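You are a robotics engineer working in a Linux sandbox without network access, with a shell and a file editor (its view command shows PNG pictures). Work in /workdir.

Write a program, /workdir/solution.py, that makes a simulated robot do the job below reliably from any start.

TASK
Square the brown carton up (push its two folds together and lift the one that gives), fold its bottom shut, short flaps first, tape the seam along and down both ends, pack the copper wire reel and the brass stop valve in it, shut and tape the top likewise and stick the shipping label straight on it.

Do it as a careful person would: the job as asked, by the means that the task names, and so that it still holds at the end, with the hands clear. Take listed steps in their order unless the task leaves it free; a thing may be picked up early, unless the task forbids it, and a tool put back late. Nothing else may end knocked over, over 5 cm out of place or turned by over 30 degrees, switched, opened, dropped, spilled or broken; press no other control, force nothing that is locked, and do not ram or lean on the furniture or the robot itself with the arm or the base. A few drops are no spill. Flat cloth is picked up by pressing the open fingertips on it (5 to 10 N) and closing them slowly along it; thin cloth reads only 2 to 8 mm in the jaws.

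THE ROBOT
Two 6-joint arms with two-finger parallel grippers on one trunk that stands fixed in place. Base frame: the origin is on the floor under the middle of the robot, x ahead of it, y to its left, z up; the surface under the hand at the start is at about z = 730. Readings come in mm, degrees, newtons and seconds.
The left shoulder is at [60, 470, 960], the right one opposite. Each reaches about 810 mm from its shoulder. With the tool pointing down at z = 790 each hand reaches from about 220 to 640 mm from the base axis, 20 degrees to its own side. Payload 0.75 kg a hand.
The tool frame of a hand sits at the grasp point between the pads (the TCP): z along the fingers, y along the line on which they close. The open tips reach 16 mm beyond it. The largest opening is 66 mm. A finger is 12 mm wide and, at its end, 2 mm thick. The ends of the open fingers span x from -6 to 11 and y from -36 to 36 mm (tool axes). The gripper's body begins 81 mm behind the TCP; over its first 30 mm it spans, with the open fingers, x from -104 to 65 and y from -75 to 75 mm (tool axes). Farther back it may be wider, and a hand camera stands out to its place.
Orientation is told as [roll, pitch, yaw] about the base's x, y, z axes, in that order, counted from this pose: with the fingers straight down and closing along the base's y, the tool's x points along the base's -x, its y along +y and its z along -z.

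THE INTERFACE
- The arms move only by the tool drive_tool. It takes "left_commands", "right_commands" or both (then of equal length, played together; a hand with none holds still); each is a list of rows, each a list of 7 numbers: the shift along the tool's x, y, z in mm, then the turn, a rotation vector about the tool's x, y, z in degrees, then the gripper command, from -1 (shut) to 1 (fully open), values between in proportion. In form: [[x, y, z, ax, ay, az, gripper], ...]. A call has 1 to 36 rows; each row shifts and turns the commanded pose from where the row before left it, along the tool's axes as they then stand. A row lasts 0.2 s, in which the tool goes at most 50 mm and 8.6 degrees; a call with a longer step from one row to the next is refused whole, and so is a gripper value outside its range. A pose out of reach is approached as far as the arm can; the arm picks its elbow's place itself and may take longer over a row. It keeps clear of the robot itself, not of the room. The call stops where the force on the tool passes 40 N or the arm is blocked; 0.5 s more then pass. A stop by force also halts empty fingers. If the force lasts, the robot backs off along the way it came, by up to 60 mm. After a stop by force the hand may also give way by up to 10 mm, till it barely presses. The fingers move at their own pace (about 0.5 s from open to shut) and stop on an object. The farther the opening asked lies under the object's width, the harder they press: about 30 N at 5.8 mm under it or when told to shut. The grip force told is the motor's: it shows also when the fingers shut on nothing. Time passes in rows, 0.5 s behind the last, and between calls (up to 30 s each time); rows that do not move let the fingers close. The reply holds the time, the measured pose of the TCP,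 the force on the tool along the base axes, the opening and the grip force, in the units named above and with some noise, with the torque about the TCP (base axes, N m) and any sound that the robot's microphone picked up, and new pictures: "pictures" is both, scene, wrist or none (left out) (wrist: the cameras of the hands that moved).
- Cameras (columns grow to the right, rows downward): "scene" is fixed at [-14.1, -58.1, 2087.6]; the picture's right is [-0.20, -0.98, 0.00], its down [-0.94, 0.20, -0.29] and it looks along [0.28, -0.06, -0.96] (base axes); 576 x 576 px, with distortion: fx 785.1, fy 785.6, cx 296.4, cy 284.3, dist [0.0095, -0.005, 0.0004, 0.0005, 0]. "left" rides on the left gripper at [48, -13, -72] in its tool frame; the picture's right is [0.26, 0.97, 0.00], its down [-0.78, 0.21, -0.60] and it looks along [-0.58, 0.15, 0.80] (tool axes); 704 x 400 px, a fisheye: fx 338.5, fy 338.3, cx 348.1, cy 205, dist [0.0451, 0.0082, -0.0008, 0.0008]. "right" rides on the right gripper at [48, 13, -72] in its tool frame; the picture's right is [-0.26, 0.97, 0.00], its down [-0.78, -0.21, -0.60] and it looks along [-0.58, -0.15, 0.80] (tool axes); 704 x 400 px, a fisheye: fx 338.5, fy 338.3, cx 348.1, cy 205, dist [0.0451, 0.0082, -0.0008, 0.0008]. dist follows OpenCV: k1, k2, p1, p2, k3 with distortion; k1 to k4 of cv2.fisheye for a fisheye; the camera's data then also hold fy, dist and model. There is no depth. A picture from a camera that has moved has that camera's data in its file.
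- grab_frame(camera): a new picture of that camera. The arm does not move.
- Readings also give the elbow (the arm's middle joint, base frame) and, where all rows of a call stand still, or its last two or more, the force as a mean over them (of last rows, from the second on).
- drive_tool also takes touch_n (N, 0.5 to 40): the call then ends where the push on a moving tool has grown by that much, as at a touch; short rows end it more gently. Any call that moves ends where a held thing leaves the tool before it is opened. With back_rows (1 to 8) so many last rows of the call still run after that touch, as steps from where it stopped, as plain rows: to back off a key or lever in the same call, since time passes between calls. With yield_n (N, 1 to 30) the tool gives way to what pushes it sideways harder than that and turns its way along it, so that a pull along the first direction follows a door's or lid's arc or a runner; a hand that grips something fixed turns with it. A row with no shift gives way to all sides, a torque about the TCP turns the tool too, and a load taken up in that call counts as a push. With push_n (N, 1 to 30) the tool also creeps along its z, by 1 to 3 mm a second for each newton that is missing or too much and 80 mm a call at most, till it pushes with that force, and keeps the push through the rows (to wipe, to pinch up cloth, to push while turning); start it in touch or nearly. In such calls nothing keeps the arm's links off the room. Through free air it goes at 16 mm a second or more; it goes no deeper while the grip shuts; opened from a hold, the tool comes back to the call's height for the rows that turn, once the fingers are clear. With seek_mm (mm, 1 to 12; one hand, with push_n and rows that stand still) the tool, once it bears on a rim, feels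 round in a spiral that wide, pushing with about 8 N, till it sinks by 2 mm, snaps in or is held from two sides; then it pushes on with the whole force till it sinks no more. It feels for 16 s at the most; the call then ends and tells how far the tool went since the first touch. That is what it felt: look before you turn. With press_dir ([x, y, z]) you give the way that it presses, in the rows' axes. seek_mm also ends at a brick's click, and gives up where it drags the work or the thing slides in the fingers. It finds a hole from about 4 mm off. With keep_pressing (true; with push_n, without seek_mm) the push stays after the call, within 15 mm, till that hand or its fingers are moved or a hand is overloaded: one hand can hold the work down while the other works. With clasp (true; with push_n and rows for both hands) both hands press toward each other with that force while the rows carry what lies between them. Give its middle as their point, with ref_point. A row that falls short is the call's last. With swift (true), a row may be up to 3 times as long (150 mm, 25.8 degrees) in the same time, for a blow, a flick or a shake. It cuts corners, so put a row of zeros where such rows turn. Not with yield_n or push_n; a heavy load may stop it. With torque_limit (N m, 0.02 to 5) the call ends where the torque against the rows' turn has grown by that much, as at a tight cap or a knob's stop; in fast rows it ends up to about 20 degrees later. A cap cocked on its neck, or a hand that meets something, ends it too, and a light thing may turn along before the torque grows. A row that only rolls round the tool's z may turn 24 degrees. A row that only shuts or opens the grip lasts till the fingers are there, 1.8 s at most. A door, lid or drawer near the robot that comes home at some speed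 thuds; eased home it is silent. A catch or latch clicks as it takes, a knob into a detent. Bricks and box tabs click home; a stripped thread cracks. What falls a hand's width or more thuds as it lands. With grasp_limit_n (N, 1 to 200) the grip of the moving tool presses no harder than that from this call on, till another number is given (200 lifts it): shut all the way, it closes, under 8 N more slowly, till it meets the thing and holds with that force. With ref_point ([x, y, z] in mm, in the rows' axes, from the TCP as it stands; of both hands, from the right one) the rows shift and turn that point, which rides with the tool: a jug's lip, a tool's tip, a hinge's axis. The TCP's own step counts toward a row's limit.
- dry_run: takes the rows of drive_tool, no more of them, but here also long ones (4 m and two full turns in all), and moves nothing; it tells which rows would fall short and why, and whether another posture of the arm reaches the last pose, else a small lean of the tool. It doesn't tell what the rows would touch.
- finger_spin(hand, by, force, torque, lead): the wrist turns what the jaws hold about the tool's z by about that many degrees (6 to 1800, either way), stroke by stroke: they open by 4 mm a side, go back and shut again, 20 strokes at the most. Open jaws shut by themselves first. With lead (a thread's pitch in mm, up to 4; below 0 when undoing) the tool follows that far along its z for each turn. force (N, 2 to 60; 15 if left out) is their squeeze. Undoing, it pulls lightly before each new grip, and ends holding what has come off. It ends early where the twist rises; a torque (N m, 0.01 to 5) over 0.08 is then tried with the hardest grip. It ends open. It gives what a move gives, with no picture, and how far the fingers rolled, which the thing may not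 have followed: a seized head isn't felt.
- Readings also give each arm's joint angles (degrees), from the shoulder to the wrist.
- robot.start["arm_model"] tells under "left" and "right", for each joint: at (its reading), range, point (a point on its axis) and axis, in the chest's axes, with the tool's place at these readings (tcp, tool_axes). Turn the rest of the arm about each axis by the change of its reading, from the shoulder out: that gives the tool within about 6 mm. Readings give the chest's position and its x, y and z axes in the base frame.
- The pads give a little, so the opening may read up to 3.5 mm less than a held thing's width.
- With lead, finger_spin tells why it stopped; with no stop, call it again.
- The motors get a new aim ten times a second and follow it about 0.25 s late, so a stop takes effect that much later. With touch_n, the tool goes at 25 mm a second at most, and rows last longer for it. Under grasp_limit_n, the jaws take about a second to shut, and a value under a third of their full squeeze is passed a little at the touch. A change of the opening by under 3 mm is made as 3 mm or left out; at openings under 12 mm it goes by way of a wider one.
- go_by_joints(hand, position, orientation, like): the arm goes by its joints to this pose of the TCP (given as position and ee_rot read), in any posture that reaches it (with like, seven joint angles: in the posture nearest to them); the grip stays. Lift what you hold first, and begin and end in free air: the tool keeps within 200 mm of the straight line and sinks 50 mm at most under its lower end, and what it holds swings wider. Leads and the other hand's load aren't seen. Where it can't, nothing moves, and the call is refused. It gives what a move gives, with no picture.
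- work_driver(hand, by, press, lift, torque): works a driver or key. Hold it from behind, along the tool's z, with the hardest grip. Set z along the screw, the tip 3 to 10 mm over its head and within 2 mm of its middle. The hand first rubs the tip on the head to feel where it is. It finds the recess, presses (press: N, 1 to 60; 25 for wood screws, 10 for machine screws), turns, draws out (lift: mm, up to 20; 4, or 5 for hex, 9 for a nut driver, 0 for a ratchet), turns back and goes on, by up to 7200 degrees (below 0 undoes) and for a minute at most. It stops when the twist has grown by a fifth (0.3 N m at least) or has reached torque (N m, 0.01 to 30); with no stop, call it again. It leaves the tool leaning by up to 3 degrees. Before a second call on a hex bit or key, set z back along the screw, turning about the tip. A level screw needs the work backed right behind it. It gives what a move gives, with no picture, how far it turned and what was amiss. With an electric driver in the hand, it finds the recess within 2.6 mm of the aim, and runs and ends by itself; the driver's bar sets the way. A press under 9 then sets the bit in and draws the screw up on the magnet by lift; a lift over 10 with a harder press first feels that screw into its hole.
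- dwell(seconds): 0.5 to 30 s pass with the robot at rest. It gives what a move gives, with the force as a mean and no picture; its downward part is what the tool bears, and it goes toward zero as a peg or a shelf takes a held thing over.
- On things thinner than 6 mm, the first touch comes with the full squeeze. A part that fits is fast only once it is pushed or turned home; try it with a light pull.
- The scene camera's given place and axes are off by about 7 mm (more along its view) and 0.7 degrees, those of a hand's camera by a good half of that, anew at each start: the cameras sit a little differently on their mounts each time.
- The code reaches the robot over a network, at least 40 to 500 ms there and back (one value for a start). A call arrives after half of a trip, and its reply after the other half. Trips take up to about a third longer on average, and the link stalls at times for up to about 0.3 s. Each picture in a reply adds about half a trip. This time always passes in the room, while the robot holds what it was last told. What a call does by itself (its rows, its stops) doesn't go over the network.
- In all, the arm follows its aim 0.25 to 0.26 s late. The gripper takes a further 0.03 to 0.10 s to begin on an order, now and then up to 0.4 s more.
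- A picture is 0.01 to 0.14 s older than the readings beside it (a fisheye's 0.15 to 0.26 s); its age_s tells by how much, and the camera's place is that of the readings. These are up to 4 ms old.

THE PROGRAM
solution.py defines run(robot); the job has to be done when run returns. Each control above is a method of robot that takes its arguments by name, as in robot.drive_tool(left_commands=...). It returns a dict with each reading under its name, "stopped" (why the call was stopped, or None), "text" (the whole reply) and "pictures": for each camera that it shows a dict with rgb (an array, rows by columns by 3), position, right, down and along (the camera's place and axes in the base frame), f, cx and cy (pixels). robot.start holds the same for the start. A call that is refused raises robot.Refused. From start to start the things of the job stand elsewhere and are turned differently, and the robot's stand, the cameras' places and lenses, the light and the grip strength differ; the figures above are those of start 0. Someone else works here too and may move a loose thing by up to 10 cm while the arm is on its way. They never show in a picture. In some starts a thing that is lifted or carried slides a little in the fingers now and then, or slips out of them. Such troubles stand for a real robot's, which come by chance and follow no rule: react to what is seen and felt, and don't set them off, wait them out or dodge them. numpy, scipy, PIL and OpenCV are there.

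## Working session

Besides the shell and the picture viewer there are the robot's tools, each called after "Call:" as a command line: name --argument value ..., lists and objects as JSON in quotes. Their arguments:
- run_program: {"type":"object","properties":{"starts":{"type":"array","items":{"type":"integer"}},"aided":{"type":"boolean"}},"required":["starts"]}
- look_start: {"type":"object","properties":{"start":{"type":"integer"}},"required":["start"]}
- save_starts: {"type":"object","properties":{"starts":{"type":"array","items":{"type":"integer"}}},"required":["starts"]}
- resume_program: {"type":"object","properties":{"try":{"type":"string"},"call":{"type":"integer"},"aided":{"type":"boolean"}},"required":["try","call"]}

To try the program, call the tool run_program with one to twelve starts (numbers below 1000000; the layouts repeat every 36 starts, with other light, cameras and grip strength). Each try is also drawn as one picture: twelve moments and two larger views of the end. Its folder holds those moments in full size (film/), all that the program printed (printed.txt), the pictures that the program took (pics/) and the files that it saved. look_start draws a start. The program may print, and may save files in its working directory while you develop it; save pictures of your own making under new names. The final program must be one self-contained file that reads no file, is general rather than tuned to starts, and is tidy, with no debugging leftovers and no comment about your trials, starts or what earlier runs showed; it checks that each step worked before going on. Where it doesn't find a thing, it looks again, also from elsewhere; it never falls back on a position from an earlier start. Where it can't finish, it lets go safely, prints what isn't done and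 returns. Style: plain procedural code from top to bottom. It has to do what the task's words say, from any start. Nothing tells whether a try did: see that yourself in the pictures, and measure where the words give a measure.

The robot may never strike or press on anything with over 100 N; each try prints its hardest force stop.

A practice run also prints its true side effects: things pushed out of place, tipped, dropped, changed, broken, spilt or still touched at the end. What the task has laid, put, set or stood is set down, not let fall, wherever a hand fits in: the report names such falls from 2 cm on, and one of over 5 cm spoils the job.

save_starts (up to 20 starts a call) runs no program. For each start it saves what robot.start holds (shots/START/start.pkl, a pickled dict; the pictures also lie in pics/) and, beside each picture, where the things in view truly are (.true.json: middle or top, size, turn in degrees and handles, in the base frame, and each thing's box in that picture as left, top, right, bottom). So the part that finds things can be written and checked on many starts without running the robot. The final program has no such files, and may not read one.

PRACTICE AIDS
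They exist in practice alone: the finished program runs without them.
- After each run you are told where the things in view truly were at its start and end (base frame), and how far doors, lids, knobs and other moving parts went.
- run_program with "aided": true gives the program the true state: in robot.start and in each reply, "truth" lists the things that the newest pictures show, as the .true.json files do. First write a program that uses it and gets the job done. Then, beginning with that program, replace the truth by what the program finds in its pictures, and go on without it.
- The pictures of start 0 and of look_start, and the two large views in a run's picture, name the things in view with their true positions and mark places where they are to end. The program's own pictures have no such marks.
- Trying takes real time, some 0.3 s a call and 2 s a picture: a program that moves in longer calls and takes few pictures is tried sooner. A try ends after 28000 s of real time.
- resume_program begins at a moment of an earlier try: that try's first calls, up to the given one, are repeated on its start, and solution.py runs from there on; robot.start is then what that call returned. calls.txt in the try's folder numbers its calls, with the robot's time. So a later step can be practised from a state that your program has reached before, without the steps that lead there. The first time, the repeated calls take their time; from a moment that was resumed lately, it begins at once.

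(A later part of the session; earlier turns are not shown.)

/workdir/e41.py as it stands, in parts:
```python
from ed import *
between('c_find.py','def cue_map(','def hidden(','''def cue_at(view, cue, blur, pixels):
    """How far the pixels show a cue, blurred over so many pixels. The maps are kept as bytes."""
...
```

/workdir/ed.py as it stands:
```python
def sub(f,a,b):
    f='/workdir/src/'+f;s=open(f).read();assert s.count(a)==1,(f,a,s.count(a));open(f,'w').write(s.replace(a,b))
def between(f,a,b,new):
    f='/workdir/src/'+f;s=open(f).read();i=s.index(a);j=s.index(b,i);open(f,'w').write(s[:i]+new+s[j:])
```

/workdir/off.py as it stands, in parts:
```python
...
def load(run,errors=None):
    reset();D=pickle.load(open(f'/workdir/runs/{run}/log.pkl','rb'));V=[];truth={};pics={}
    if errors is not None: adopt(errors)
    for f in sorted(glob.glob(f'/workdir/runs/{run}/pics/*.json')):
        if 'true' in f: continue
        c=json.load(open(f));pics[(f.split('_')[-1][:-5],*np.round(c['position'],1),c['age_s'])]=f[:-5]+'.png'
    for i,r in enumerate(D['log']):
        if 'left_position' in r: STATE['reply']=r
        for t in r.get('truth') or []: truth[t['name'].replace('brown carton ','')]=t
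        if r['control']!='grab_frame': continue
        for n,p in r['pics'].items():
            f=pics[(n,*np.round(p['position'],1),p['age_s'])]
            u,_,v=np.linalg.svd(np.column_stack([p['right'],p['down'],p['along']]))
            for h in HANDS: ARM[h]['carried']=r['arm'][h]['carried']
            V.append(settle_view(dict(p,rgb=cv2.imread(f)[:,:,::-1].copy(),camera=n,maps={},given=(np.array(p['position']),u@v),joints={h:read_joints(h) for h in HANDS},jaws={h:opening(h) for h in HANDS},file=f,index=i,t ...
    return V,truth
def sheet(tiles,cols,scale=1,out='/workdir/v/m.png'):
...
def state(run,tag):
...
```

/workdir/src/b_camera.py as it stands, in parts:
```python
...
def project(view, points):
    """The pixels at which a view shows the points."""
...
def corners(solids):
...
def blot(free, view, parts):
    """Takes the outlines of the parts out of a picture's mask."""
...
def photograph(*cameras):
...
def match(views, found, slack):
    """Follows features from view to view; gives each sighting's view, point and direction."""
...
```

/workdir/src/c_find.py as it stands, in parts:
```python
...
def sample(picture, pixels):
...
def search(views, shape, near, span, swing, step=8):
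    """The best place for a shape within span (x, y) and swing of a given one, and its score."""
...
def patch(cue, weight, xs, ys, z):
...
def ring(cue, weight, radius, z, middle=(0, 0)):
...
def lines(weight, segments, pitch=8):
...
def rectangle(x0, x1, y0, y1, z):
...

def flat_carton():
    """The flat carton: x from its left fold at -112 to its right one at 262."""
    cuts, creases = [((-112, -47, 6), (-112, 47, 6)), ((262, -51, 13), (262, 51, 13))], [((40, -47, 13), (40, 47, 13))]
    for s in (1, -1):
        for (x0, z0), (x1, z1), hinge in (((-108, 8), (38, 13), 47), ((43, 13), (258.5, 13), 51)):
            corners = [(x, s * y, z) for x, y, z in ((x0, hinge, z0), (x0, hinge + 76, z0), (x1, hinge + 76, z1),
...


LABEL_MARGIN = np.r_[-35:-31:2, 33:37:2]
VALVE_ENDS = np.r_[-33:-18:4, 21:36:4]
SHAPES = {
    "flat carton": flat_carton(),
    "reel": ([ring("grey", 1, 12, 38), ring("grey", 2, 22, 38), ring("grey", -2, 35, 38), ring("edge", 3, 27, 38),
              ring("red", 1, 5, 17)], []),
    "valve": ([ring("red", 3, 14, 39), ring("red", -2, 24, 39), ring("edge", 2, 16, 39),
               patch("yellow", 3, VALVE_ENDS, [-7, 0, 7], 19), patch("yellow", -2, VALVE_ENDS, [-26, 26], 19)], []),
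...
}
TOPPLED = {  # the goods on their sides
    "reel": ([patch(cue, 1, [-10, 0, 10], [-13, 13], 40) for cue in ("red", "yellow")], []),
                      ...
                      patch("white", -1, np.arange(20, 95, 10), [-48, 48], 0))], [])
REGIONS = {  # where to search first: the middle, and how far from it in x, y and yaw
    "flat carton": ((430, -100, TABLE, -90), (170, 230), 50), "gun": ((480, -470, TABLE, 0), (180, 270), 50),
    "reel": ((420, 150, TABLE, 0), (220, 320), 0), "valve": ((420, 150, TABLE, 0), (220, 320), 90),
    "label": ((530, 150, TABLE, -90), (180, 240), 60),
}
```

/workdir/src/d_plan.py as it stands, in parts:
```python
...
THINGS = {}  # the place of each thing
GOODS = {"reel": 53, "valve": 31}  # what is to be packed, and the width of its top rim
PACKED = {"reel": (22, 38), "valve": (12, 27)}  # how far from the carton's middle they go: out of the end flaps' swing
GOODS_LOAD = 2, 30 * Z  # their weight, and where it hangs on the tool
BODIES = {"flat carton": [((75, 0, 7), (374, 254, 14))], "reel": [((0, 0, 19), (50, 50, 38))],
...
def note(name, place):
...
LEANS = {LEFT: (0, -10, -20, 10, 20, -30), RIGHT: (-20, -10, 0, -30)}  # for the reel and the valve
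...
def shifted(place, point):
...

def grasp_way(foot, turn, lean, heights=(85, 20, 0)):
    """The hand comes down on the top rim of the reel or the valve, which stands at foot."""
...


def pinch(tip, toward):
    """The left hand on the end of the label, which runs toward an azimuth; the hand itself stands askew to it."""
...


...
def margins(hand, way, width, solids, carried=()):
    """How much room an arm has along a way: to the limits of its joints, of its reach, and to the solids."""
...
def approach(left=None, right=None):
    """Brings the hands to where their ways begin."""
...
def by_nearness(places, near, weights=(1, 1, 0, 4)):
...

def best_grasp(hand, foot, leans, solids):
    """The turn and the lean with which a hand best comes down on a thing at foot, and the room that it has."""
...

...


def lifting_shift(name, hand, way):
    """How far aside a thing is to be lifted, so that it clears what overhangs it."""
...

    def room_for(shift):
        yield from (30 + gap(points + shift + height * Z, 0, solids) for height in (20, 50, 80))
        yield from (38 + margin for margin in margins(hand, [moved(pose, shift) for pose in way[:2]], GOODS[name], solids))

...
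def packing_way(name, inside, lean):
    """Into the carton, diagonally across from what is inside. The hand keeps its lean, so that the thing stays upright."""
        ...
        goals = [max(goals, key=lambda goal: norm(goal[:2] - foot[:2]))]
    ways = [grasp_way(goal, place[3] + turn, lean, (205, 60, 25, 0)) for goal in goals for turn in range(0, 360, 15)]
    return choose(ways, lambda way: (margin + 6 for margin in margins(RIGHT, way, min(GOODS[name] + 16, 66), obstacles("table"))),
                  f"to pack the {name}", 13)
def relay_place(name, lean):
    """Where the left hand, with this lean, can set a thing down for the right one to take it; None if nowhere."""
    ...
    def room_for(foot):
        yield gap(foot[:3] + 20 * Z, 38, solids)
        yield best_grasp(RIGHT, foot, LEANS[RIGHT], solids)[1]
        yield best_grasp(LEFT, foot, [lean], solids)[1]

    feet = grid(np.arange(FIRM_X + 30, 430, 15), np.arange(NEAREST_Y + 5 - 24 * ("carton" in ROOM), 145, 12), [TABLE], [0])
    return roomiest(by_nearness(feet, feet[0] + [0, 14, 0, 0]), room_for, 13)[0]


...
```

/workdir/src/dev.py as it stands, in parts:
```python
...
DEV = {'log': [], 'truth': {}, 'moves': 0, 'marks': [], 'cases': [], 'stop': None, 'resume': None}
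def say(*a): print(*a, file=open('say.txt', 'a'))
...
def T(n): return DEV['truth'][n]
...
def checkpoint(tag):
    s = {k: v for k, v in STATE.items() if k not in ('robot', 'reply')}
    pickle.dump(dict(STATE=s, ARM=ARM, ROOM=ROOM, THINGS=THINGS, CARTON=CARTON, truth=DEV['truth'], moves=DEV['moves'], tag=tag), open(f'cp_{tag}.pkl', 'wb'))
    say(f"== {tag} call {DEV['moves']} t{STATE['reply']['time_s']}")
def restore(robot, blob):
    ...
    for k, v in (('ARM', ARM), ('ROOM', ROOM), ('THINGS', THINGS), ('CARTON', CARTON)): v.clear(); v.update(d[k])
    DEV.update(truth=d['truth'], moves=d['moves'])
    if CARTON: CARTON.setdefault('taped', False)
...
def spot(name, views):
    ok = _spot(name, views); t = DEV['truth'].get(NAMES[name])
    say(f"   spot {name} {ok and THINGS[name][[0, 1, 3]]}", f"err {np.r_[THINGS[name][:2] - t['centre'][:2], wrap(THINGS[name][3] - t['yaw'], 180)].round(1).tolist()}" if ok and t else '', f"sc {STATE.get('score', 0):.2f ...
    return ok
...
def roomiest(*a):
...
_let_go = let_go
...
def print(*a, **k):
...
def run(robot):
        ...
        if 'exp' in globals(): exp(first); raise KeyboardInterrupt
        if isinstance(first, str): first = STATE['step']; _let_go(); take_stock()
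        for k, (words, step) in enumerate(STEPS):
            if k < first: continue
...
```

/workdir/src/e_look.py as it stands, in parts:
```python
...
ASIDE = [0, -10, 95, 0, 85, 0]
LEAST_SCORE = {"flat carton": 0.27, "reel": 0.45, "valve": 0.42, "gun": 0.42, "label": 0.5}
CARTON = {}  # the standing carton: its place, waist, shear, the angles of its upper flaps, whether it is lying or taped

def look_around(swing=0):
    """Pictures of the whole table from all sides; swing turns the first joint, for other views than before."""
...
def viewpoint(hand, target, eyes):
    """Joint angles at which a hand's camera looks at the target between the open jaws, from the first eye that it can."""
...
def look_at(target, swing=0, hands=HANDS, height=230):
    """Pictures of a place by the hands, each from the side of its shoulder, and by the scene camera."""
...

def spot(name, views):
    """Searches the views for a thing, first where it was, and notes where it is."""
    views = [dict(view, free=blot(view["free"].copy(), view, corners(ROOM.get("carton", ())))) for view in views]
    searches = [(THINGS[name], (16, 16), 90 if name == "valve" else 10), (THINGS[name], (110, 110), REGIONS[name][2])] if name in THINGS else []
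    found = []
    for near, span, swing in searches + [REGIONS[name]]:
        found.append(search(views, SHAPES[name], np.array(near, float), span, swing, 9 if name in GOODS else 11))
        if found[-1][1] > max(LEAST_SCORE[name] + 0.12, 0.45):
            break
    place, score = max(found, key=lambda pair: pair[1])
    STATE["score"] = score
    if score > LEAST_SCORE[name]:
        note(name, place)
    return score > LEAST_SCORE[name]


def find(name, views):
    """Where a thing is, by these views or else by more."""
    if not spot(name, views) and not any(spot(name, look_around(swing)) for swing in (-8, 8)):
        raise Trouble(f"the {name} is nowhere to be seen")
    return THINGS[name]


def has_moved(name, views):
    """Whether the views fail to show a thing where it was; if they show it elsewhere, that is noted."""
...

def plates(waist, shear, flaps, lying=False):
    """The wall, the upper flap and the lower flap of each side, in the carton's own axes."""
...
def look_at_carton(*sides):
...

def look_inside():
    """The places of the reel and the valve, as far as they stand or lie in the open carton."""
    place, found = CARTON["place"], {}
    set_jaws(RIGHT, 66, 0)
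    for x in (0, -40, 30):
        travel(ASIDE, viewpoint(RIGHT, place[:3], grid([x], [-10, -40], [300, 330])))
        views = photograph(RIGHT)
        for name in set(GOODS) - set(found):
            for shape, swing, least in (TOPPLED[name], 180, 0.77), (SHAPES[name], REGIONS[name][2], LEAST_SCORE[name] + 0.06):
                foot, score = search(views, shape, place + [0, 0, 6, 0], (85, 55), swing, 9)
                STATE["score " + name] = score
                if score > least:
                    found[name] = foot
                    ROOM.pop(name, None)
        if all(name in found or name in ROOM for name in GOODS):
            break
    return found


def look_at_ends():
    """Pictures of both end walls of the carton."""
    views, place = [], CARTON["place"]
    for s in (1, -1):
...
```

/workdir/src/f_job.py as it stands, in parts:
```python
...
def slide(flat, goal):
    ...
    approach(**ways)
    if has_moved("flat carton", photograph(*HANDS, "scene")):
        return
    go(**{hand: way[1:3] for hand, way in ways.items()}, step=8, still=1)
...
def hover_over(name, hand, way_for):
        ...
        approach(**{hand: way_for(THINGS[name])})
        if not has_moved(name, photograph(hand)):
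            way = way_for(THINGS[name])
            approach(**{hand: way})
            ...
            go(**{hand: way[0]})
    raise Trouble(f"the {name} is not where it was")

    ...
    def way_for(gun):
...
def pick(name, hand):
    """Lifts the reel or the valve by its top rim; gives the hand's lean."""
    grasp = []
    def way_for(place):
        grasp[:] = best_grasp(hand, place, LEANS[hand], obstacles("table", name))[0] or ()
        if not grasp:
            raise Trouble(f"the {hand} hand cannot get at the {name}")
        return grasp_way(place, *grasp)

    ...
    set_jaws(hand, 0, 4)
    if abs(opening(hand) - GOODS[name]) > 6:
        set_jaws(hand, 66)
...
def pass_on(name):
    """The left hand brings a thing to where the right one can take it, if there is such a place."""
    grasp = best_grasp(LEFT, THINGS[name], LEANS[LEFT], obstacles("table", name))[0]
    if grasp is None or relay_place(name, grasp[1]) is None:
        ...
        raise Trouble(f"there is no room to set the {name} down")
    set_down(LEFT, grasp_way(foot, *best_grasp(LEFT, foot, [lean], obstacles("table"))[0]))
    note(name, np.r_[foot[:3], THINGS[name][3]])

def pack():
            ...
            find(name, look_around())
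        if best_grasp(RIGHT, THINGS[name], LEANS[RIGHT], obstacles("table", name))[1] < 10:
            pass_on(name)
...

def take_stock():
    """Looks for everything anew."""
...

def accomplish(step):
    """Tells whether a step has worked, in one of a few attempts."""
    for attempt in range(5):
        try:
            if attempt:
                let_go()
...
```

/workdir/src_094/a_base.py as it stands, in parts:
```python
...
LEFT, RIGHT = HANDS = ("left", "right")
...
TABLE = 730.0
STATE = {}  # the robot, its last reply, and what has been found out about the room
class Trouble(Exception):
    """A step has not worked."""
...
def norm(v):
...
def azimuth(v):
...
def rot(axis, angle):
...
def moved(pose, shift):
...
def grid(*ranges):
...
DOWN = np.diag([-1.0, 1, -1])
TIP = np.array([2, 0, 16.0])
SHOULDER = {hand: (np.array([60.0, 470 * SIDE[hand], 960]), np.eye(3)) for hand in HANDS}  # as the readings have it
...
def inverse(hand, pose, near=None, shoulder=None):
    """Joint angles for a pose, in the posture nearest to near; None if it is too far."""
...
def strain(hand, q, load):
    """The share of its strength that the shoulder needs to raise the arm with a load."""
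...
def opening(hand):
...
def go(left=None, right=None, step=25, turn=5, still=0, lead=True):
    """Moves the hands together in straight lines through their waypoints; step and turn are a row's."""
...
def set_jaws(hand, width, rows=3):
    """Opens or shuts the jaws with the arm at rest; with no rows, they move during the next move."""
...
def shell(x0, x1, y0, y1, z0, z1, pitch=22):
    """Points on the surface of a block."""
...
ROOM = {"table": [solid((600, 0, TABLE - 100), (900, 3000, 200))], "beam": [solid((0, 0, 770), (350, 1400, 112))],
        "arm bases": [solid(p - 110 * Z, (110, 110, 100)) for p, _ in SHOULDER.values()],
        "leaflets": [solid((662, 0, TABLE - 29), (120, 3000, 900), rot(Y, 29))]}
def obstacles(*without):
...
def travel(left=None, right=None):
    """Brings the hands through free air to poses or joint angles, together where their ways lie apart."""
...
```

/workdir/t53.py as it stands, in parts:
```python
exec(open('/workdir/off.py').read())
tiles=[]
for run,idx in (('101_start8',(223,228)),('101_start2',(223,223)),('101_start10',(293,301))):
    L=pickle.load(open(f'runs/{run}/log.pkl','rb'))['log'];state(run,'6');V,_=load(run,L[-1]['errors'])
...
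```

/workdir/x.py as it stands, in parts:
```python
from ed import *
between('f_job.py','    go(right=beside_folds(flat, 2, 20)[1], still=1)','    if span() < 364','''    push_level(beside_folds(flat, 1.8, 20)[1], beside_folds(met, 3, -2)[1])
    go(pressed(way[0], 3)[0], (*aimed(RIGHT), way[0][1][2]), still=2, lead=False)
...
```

View /workdir/v/m.png

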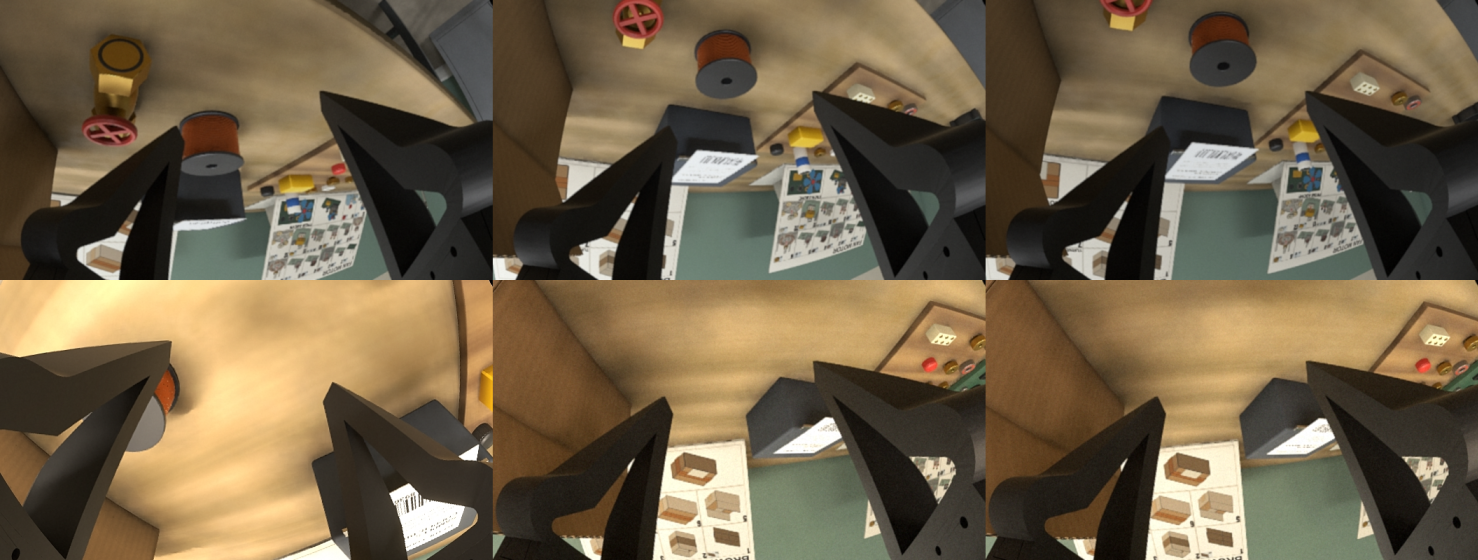

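```bash
cd /workdir && export OMP_NUM_THREADS=1 OPENBLAS_NUM_THREADS=1 && grep -n "def blot" -A12 src/b_camera.py; grep -n "def corners" -A4 src/*.py; grep -n "^def note(" -A8 src/d_plan.py; grep -n "^def body_points" -A4 src/d_plan.py; cat > t54.py <<'E'
exec(open('/workdir/off.py').read())
run='101_start10';L=pickle.load(open(f'runs/{run}/log.pkl','rb'))['log'];state(run,'t1');V,_=load(run,L[-1]['errors'])
tiles=[]
P=np.array([258+4,83,747.])
for v in V:
    if 262<=v['index']<=292 or v['index']>385:
        p=project(v,P[None])[0]
        if np.isfinite(p).all() and 30<p[0]<v['rgb'].shape[1]-30 and 30<p[1]<v['rgb'].shape[0]-30 and sample(v['free'],p[None])[0]:
            r=int(60*v['f']/norm(v['pose'][0]-P));im=cv2.getRectSubPix(v['rgb'],(2*r,2*r),(float(p[0]),float(p[1])));im=cv2.resize(im,(200,200),interpolation=cv2.INTER_CUBIC);cv2.putText(im,f"{v['index']}{v['camera'][0]}",(2,14),0,.5,(255,255,255));tiles.append(im)
sheet(tiles[:12],6,1)
E
python3 t54.py
```

```text
58:def blot(free, view, parts):
59-    """Takes the outlines of the parts out of a picture's mask."""
60-    for part in parts:
61-        part = part[unit(part - view["pose"][0]) @ view["pose"][1][:, 2] > 0.1]
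62-        if len(part) > 2:
63-            cv2.fillConvexPoly(free, cv2.convexHull(project(view, part).astype(np.int32)), 0)
64-    return free
65-
66-
67-def unhidden(view):
68-    """The part of a picture that neither arm covers."""
69-    free = np.ones(view["rgb"].shape[:2], np.uint8)
70-    for hand in HANDS:
src/b_camera.py:54:def corners(solids):
src/b_camera.py-55-    return [middle + (shell(-1, 1, -1, 1, -1, 1, 0.5) * half) @ axes.T for middle, axes, half in solids]
src/b_camera.py-56-
src/b_camera.py-57-
src/b_camera.py-58-def blot(free, view, parts):
35:def note(name, place):
36-    THINGS[name], ROOM[name] = place, body(name, place)
37-
38-
39-def side_of(place, waist, side, shear=0):
40-    """The middle of a flap's hinge, and the way from there into the carton."""
41-    s = 1 - 2 * (side % 2)
42-    middle, inward = (112 * s * X, -s * heading(shear)) if side < 2 else (77 * s * heading(90 + shear), -s * Y)
43-    return own(place, middle + (waist + (46.5 if side < 2 else 50.5)) * Z), rot(Z, place[3]) @ inward
26:def body_points(name):
27-    return [shell(*np.column_stack([np.subtract(middle, np.divide(size, 2)), np.add(middle, np.divide(size, 2))]).ravel())
28-            for middle, size in BODIES[name]]
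29-
30-
```

View /workdir/v/m.png

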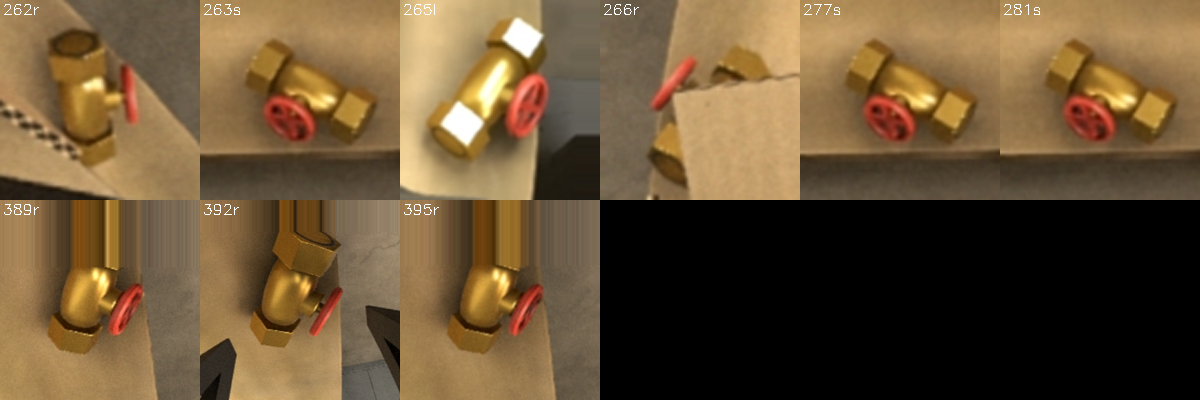

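```bash
cd /workdir && cp -r src src_101 && export OMP_NUM_THREADS=1 OPENBLAS_NUM_THREADS=1 && python3 - <<'E'
from ed import *
sub('b_camera.py','''    return [middle + (shell(-1, 1, -1, 1, -1, 1, 0.5) * half) @ axes.T for middle, axes, half in solids]
''','''    """The corners of the solids, cut into pieces so small that a lens leaves their edges straight."""
    pieces = []
    for middle, axes, half in solids:
        counts = np.ceil(half / 30).astype(int)
        for cell in grid(*map(range, counts)):
            pieces.append(middle + ((2 * (cell + grid(*[[0, 1]] * 3)) / counts - 1) * half) @ axes.T)
    return pieces
''')
sub('c_find.py','''def flat_carton():''','''def turned(marks, turn, shift=0):
    return [(cue, weight, points @ turn.T + shift, None if tangents is None else tangents @ turn.T)
            for cue, weight, points, tangents in marks]


def stop_valve(roll):
    """The valve, rolled about its length toward +y; its place is then midway between its foot and its wheel."""
    wheel = turned([ring("red", 3, 14, 25), ring("red", -2, 24, 25), ring("edge", 2, 16, 25)], rot(X, -roll))
    ends = np.r_[-33:-18:4, 21:36:4]
    brass = [patch("yellow", 3, ends, [-7, 0, 7], 5), patch("yellow", -2, ends, [-26, 26], 5)]
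    return turned(wheel + brass, np.eye(3), [0, -8 * (roll > 0), 14]), []


def flat_carton():''')
sub('c_find.py','''VALVE_ENDS = np.r_[-33:-18:4, 21:36:4]
''','')
between('c_find.py','''    "valve": ([ring("red", 3, 14, 39)''','''    "gun":''','''    "valve": stop_valve(0),
''')
between('c_find.py','''TOPPLED = {''','''REGIONS =''','''TOPPLED_REEL = [patch(cue, 1, [-10, 0, 10], [-13, 13], 40) for cue in ("red", "yellow")], []
HANGING_LABEL = turned([  # x runs from the fingertips along the label, which droops
    patch("white", 2, np.arange(20, 95, 10), LABEL_MARGIN, 0), lines(3, rectangle(5, 99, -38, 38, 0)[:3]),
    patch("white", -1, np.arange(20, 95, 10), [-48, 48], 0)], rot(Y, 36)), []
''')
E
sed -n '/^SHAPES/,$p' src/c_find.py | cut -c1-80; grep -n "corners(" src/*.py
cat > t55.py <<'E'
exec(open('/workdir/off.py').read())
def test(run,tag,a,b):
    L=pickle.load(open(f'runs/{run}/log.pkl','rb'))['log'];state(run,tag);V,_=load(run,L[-1]['errors']);V=[v for v in V if a<=v['index']<=b]
    t=V[-1]['truth']['brass stop valve'];T=np.r_[t['centre'][:2],TABLE,t['yaw']];t0=time.time()
    views=[dict(view, free=blot(view["free"].copy(), view, corners(ROOM.get("carton", ())))) for view in V]
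    print(run,a,len(V),'tilt',t['tilt'],T[[0,1,3]],f'{time.time()-t0:.1f}s',end=' ')
    for roll in (0,60,88):
        t0=time.time();p,s=search(views,stop_valve(roll),np.array([330,80,TABLE,0.]),(110,110),180 if roll else 90,9);print('|',roll,(p-T)[[0,1,3]].round(),round(s,2),f'{time.time()-t0:.0f}s',end=' ')
    print()
test('101_start10','t1',262,289);test('101_start10','t1',388,390);test('101_start10','t1',391,393);test('101_start8','6',223,223);test('101_start8','6',226,226);test('101_start8','6',232,262);test('101_start16','t1',303,336);test('101_start2','6',225,255)
E
python3 t55.py
```

```text
SHAPES = {
    "flat carton": flat_carton(),
    "reel": ([ring("grey", 1, 12, 38), ring("grey", 2, 22, 38), ring("grey", -2,
              ring("red", 1, 5, 17)], []),
    "valve": stop_valve(0),
    "gun": ([ring("red", 2, 30, 53, (36, 8)), ring("yellow", 1, 46, 53, (36, 8))
             ring("edge", 2, 37.5, 53, (36, 8)), ring("edge", 1, 55, 53, (36, 8)
             patch("red", 2, np.arange(-145, -30, 10), [-22, -13], 45), lines(1,
    "label": ([patch("white", 2, LABEL_MARGIN, np.arange(-50, 55, 10), 75), line
               patch("dark", 1, [-48, 48], np.arange(-15, 75, 8), 75), patch("da
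               patch("white", -1, np.arange(-40, 45, 8), [-66, 66], 75)], []),
}
TOPPLED_REEL = [patch(cue, 1, [-10, 0, 10], [-13, 13], 40) for cue in ("red", "y
HANGING_LABEL = turned([  # x runs from the fingertips along the label, which dr
    patch("white", 2, np.arange(20, 95, 10), LABEL_MARGIN, 0), lines(3, rectangl
    patch("white", -1, np.arange(20, 95, 10), [-48, 48], 0)], rot(Y, 36)), []
REGIONS = {  # where to search first: the middle, and how far from it in x, y an
    "flat carton": ((430, -100, TABLE, -90), (170, 230), 50), "gun": ((480, -470
    "reel": ((420, 150, TABLE, 0), (220, 320), 0), "valve": ((420, 150, TABLE, 0
    "label": ((530, 150, TABLE, -90), (180, 240), 60),
}
src/b_camera.py:54:def corners(solids):
src/b_camera.py:84:            blot(free, view, corners(arm_solids(hand, q)[1:]))
src/e_look.py:45:    views = [dict(view, free=blot(view["free"].copy(), view, corners(ROOM.get("carton", ())))) for view in views]
101_start10 262 19 tilt 60 [ 258.   83. -121.] 0.1s | 0 [  4.  -7. 182.] 0.39 2s | 60 [  3.  -3. 178.] 0.74 2s | 88 [  4.  -1. 188.] 0.54 2s 
101_start10 388 1 tilt 60 [ 258.   83. -121.] 0.0s | 0 [  7.  -8. 174.] 0.52 0s | 60 [  2.  -1. 182.] 0.76 0s | 88 [  4.  -2. 168.] 0.79 0s 
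101_start10 391 1 tilt 60 [ 258.   83. -121.] 0.0s | 0 [  3. -16. 183.] 0.55 0s | 60 [  2.  -0. 181.] 0.79 0s | 88 [  2.   3. 178.] 0.51 0s 
101_start8 223 1 tilt 0 [370.  16.  -2.] 0.0s | 0 [-2. -1. -6.] 0.7 0s | 60 [25. 67. 80.] 0.62 0s | 88 [ 31.  54. -45.] 0.46 0s 
101_start8 226 1 tilt 0 [370.  16.  -2.] 0.0s | 0 [-3. -0. 12.] 0.66 0s | 60 [ 10. -10.  42.] 0.56 0s | 88 [  6.   2. 159.] 0.62 0s 
101_start8 232 20 tilt 0 [370.  16.  -2.] 0.2s | 0 [-3. -1.  6.] 0.81 2s | 60 [  -2.   -5. -183.] 0.51 2s | 88 [  -2.   -5. -185.] 0.5 2s 
101_start16 303 22 tilt 0 [ 316.   67. -129.] 0.1s | 0 [  3.   1. 172.] 0.66 2s | 60 [  5.   2. 178.] 0.33 2s | 88 [   3. -109.  180.] 0.34 2s 
101_start2 225 19 tilt 0 [316. 252. 173.] 0.1s | 0 [  59. -128. -279.] 0.15 2s | 60 [  47. -147. -205.] 0.16 1s | 88 [  36. -168. -127.] 0.24 1s 
```

```bash
cd /workdir && export OMP_NUM_THREADS=1 OPENBLAS_NUM_THREADS=1 && sed -n 1,36p src/d_plan.py && python3 - <<'E'
from ed import *
sub('c_find.py','''TOPPLED_REEL = [patch(cue, 1, [-10, 0, 10], [-13, 13], 40) for cue in ("red", "yellow")], []
''','''ROLLED_VALVE = [stop_valve(60), stop_valve(88)]  # on another flat of its nuts, and on its wheel
TOPPLED_REEL = [patch(cue, 1, [-10, 0, 10], [-13, 13], 40) for cue in ("red", "yellow")], []
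''')
sub('e_look.py','"reel": 0.45, "valve": 0.42,','"reel": 0.5, "valve": 0.5,')
between('e_look.py','def spot(name, views):','def find(name, views):','''def spot(name, views):
    """Searches the views for a thing, first where it was, and notes where it is. One view cannot tell how the valve lies."""
    views = [dict(view, free=blot(view["free"].copy(), view, corners(ROOM.get("carton", ())))) for view in views]
    middle, span, swing = REGIONS[name]
    searches = [(THINGS[name], (16, 16), 90 if name == "valve" else 10), (THINGS[name], (110, 110), swing)] if name in THINGS else []
    postures = [False, True] if name == "valve" and len(views) > 1 else [name in ROLLED]
    found = []
    for near, span, swing in searches + [(np.array(middle, float), span, swing)]:
        found += [(*search(views, shape, near, span, 180 if rolled else swing, 9 if name in GOODS else 11), rolled)
                  for rolled in postures for shape in (ROLLED_VALVE if rolled else [SHAPES[name]])]
        place, score, rolled = max(found, key=lambda match: match[1])
        if score > max(LEAST_SCORE[name] + 0.12, 0.45):
            break
    STATE["score"] = score
    if score > LEAST_SCORE[name]:
        note(name, place)
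        (ROLLED.add if rolled else ROLLED.discard)(name)
    return score > LEAST_SCORE[name]


''')
between('e_look.py','def has_moved(name, views):','def plates(','''def displacement(name, views):
    """How far from its noted place the views show a thing. Only a small one is taken on trust."""
    before = THINGS[name]
    if spot(name, views) and norm(THINGS[name][:2] - before[:2]) < SMALL_SHIFT:
        return norm(THINGS[name][:2] - before[:2])
    note(name, before)
    return np.inf


''')
sub('e_look.py','CARTON = {}','SMALL_SHIFT = 16\nCARTON = {}')
between('e_look.py','def look_inside():','def look_at_ends():','''def look_inside():
    """The places of the goods that are not on the table, as far as they stand or lie in the open carton."""
    shapes = {"reel": [(TOPPLED_REEL, 180, 0.77), (SHAPES["reel"], 0, 0.5)],
              "valve": [(shape, 180, 0.6) for shape in ROLLED_VALVE] + [(SHAPES["valve"], 90, 0.5)]}
    place, found = CARTON["place"], {}
    for x in (0, -40, 30):
        missing = set(GOODS) - set(ROOM) - set(found)
        if not missing:
            break
        set_jaws(RIGHT, 66, 0)
        travel(ASIDE, viewpoint(RIGHT, place[:3], grid([x], [-10, -40], [300, 330])))
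        views = photograph(RIGHT)
        for name in missing:
            for shape, swing, least in shapes[name]:
                foot, score = search(views, shape, place + [0, 0, 6, 0], (85, 55), swing, 9)
                STATE["score " + name] = max(score, STATE.get("score " + name, 0) * (shape is not shapes[name][0][0]))
                if score > least:
                    found[name] = foot
    return found


''')
sub('f_job.py','''    if has_moved("flat carton", photograph(*HANDS, "scene")):
        return''','''    if displacement("flat carton", photograph(*HANDS, "scene")) > SMALL_SHIFT:
        return''')
sub('f_job.py','''    if has_moved("flat carton", photograph(*HANDS, "scene")):
        raise''','''    if displacement("flat carton", photograph(*HANDS, "scene")) > SMALL_SHIFT:
        raise''')
between('f_job.py','''        if not has_moved(name, photograph(hand)):
            way = way_for(THINGS[name])''','''    raise Trouble(f"the {name} is not where it was")''','''        shift = displacement(name, photograph(hand))
        if shift < SMALL_SHIFT:
            way = way_for(THINGS[name])
            approach(**{hand: way})
            go(**{hand: way[1]}, step=12, still=1)
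            shift = displacement(name, photograph(hand))
            if shift < 7:
                return way
            go(**{hand: way[0]})
        if shift > SMALL_SHIFT and not spot(name, look_at(THINGS[name][:3], hands=[hand])):
            break
''')
# grasps
between('d_plan.py','def grasp_way(','def pinch(','''def hold(name):
    """How wide a thing is where it is taken, and how high over its foot the fingertips then are: an upright one by its rim."""
    return (44, 9) if name in ROLLED else (GOODS[name], 30.5)


def grasp_way(name, foot, turn, lean, heights=(85, 20, 0)):
    """The hand comes down on the reel or the valve, which is at foot."""
    axes = rot(Z, turn) @ rot(Y, lean) @ DOWN
    tips = [foot[:3] + (30.5 + height if height else hold(name)[1]) * Z for height in heights]
    return [(tip - axes @ TIP, axes) for tip in tips]


''')
between('d_plan.py','def best_grasp(','def lifting_shift(','''def best_grasp(hand, name, foot, leans):
    """The turn and the lean with which a hand best comes down on a thing at foot, and the room that it has."""
    def room_for(option):
        way = grasp_way(name, foot, *option)
        q = inverse(hand, way[-1])
        yield -1 if q is None else 500 * (0.985 - strain(hand, q, GOODS_LOAD))
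        yield from margins(hand, way, 66, solids)

    solids, bearing = obstacles("table", name), azimuth(foot[:3] - SHOULDER[hand][0])
    turns = [bearing + s * turn for turn in range(0, 170, 24) for s in (1, -1)[:1 + (turn > 0)]]
    if name in ROLLED:
        turns = [foot[3] + turn for turn in (0, 180, 15, -15, 195, 165)]
    return roomiest([(turn, lean) for lean in leans for turn in turns], room_for, 15)


''')
sub('d_plan.py','margins(hand, [moved(pose, shift) for pose in way[:2]], GOODS[name], solids)','margins(hand, [moved(pose, shift) for pose in way[:2]], hold(name)[0], solids)')
sub('d_plan.py','''    ways = [grasp_way(goal, place[3] + turn,''','''    ways = [grasp_way(name, goal, place[3] + turn,''')
sub('d_plan.py','min(GOODS[name] + 16, 66)','min(hold(name)[0] + 16, 66)')
sub('d_plan.py','''        yield best_grasp(RIGHT, foot, LEANS[RIGHT], solids)[1]
        yield best_grasp(LEFT, foot, [lean], solids)[1]
''','''        yield best_grasp(RIGHT, name, foot, LEANS[RIGHT])[1]
        yield best_grasp(LEFT, name, foot, [lean])[1]
''')
sub('d_plan.py','''145, 12), [TABLE], [0])
    return roomiest(by_nearness(feet, feet[0] + [0, 14, 0, 0]), room_for, 13)[0]''','''145, 12), [TABLE],
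                (0, 45, 90, 135) if name in ROLLED else [0])
    return roomiest(by_nearness(feet, feet[0] + [0, 14, 0, 0], (1, 1, 0, 0)), room_for, 13)[0]''')
sub('d_plan.py','''GOODS_LOAD =''','''ROLLED = set()  # those of them that lie on their sides
GOODS_LOAD =''')
sub('f_job.py','best_grasp(hand, place, LEANS[hand], obstacles("table", name))','best_grasp(hand, name, place, LEANS[hand])')
sub('f_job.py','grasp_way(place, *grasp)','grasp_way(name, place, *grasp)')
sub('f_job.py','abs(opening(hand) - GOODS[name]) > 6','abs(opening(hand) - hold(name)[0]) > 7')
sub('f_job.py','"""Lifts the reel or the valve by its top rim; gives','"""Lifts the reel or the valve; gives')
sub('f_job.py','best_grasp(LEFT, THINGS[name], LEANS[LEFT], obstacles("table", name))','best_grasp(LEFT, name, THINGS[name], LEANS[LEFT])')
sub('f_job.py','''grasp_way(foot, *best_grasp(LEFT, foot, [lean], obstacles("table"))[0]))
    note(name, np.r_[foot[:3], THINGS[name][3]])''','''grasp_way(name, foot, *best_grasp(LEFT, name, foot, [lean])[0]))
    note(name, foot)''')
sub('f_job.py','best_grasp(RIGHT, THINGS[name], LEANS[RIGHT], obstacles("table", name))','best_grasp(RIGHT, name, THINGS[name], LEANS[RIGHT])')
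between('f_job.py','def take_stock():','def accomplish(','''def take_stock(swing):
    """Looks for everything anew."""
    if "carton" in ROOM:
        look_at_carton(*[side for side in range(4) if not CARTON["taped"] and (side > 1 or CARTON["flaps"][side] < 79)])
    views = look_around(swing)
    for name in set(SHAPES) & set(ROOM):
        if not spot(name, views) and name in GOODS:
            del ROOM[name]


''')
sub('f_job.py','    for attempt in range(5):\n        try:\n            if attempt:','    for attempt, swing in enumerate((0, 0, -8, 8, 0, -4)):\n        try:\n            if attempt:')
sub('f_job.py','                take_stock()\n','                take_stock(swing)\n')
sub('dev.py','_let_go(); take_stock()','_let_go(); take_stock(0)')
sub('dev.py',"CARTON=CARTON, truth=","CARTON=CARTON, ROLLED=ROLLED, truth=")
sub('dev.py',"    DEV.update(truth=d['truth'], moves=d['moves'])","    DEV.update(truth=d['truth'], moves=d['moves']); ROLLED.update(d.get('ROLLED', ()))")
sub('dev.py','''say(f"   spot {name} {ok''','''say(f"   spot {name}{' ROLLED' * (name in ROLLED)} {ok''')
E
grep -n "has_moved\|TOPPLED\b" src/*.py
cat > t56.py <<'E'
exec(open('/workdir/off.py').read())
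run='101_start10';L=pickle.load(open(f'runs/{run}/log.pkl','rb'))['log'];state(run,'t1');V,_=load(run,L[-1]['errors'])
print(spot('valve',[v for v in V if 262<=v['index']<=289]),THINGS['valve'],ROLLED,STATE['score'])
for h in HANDS: print(h,best_grasp(h,'valve',THINGS['valve'],LEANS[h]))
print(relay_place('valve',0),STATE['margin']);ROOM.pop('valve')
for lean in (0,-10,-20,-30):
  for ins in ({},{'reel':shifted(CARTON['place'],[-20,-39,6])},{'reel':shifted(CARTON['place'],[20,39,6])},{'reel':shifted(CARTON['place'],[20,-39,6])},{'reel':shifted(CARTON['place'],[-20,39,6])}):
    try: packing_way('valve',ins,lean);print(lean,round(STATE['margin']-6),end='; ')
    except Trouble: print(lean,'none',end='; ')
print()
for run,i in (('101_start10',292),('101_start11',237),('101_start13',226),('101_start16',276),('101_start2',278),('101_start13',256),('101_start15',224)):
    L=pickle.load(open(f'runs/{run}/log.pkl','rb'))['log'];state(run,'6');V,_=load(run,L[-1]['errors']);v=[v for v in V if v['index']==i]
    print(run,[round(search(v,s,CARTON['place']+[0,0,6,0],(85,55),180,9)[1],2) for s in ROLLED_VALVE+[SHAPES['valve'],TOPPLED_REEL,SHAPES['reel']]])
E
python3 t56.py
```

```text
# ---------------------------------------------------------------- the things
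# The standing carton has its own axes: x along its seam, from the middle of its foot. Its sides, each with a flap,
# are numbered: 0 the far end, 1 the near end, 2 the left side, 3 the right side.

THINGS = {}  # the place of each thing
GOODS = {"reel": 53, "valve": 31}  # what is to be packed, and the width of its top rim
PACKED = {"reel": (22, 38), "valve": (12, 27)}  # how far from the carton's middle they go: out of the end flaps' swing
GOODS_LOAD = 2, 30 * Z  # their weight, and where it hangs on the tool
BODIES = {"flat carton": [((75, 0, 7), (374, 254, 14))], "reel": [((0, 0, 19), (50, 50, 38))],
          "valve": [((0, 0, 14), (72, 28, 28)), ((0, 0, 35), (30, 30, 12))],
          "gun": [((-89, -17, 29), (130, 22, 34)), ((36, 8, 29), (100, 100, 58)), ((118, -38, 28), (72, 52, 56))],
          "label": [((0, 26, 37), (120, 118, 75)), ((0, 0, 73), (76, 114, 6))]}
UPSIDE_DOWN, UPRIGHT = 126.5, 52.5  # how high the middle of the walls stands
LABEL_Y = 26  # the label goes this far left of the seam
FIRM_X = 285  # from here on there is surely table
NEAREST_Y = 62  # a thing that lies farther right is in the way of the standing carton


def own(place, points):
    """Points that are given in a thing's own axes, in the base frame."""
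    return place[:3] + np.array(points, float) @ rot(Z, place[3]).T


def body_points(name):
    return [shell(*np.column_stack([np.subtract(middle, np.divide(size, 2)), np.add(middle, np.divide(size, 2))]).ravel())
            for middle, size in BODIES[name]]


def body(name, place):
    return [solid(own(place, middle), size, rot(Z, place[3])) for middle, size in BODIES[name]]


def note(name, place):
    THINGS[name], ROOM[name] = place, body(name, place)
True [261.6  80.5 730.   58.6] {'valve'} 0.7375589279120045
left ((np.float64(43.61335673495764), 0), 15)
right ((np.float64(43.61335673495764), -10), np.float64(5.57202613170904))
[315.  67. 730.   0.] 13
0 -1; 0 -1; 0 -1; 0 -1; 0 -1; -10 0; -10 0; -10 0; -10 0; -10 0; -20 4; -20 4; -20 4; -20 4; -20 4; -30 3; -30 3; -30 3; -30 3; -30 3; 
101_start10 [np.float64(0.12), np.float64(0.21), np.float64(0.16), np.float64(0.38), np.float64(0.71)]
101_start11 [np.float64(0.13), np.float64(0.21), np.float64(0.13), np.float64(0.09), np.float64(0.71)]
101_start13 [np.float64(0.1), np.float64(0.21), np.float64(0.16), np.float64(0.16), np.float64(0.71)]
101_start16 [np.float64(0.24), np.float64(0.22), np.float64(0.21), np.float64(0.24), np.float64(0.73)]
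101_start2 [np.float64(0.24), np.float64(0.26), np.float64(0.22), np.float64(0.28), np.float64(0.71)]
101_start13 [np.float64(0.48), np.float64(0.44), np.float64(0.84), np.float64(0.6), np.float64(0.7)]
101_start15 [np.float64(0.53), np.float64(0.51), np.float64(0.85), np.float64(0.58), np.float64(0.16)]
```

```bash
cd /workdir && python3 mk.py most=4
```

```text
(no output)
```

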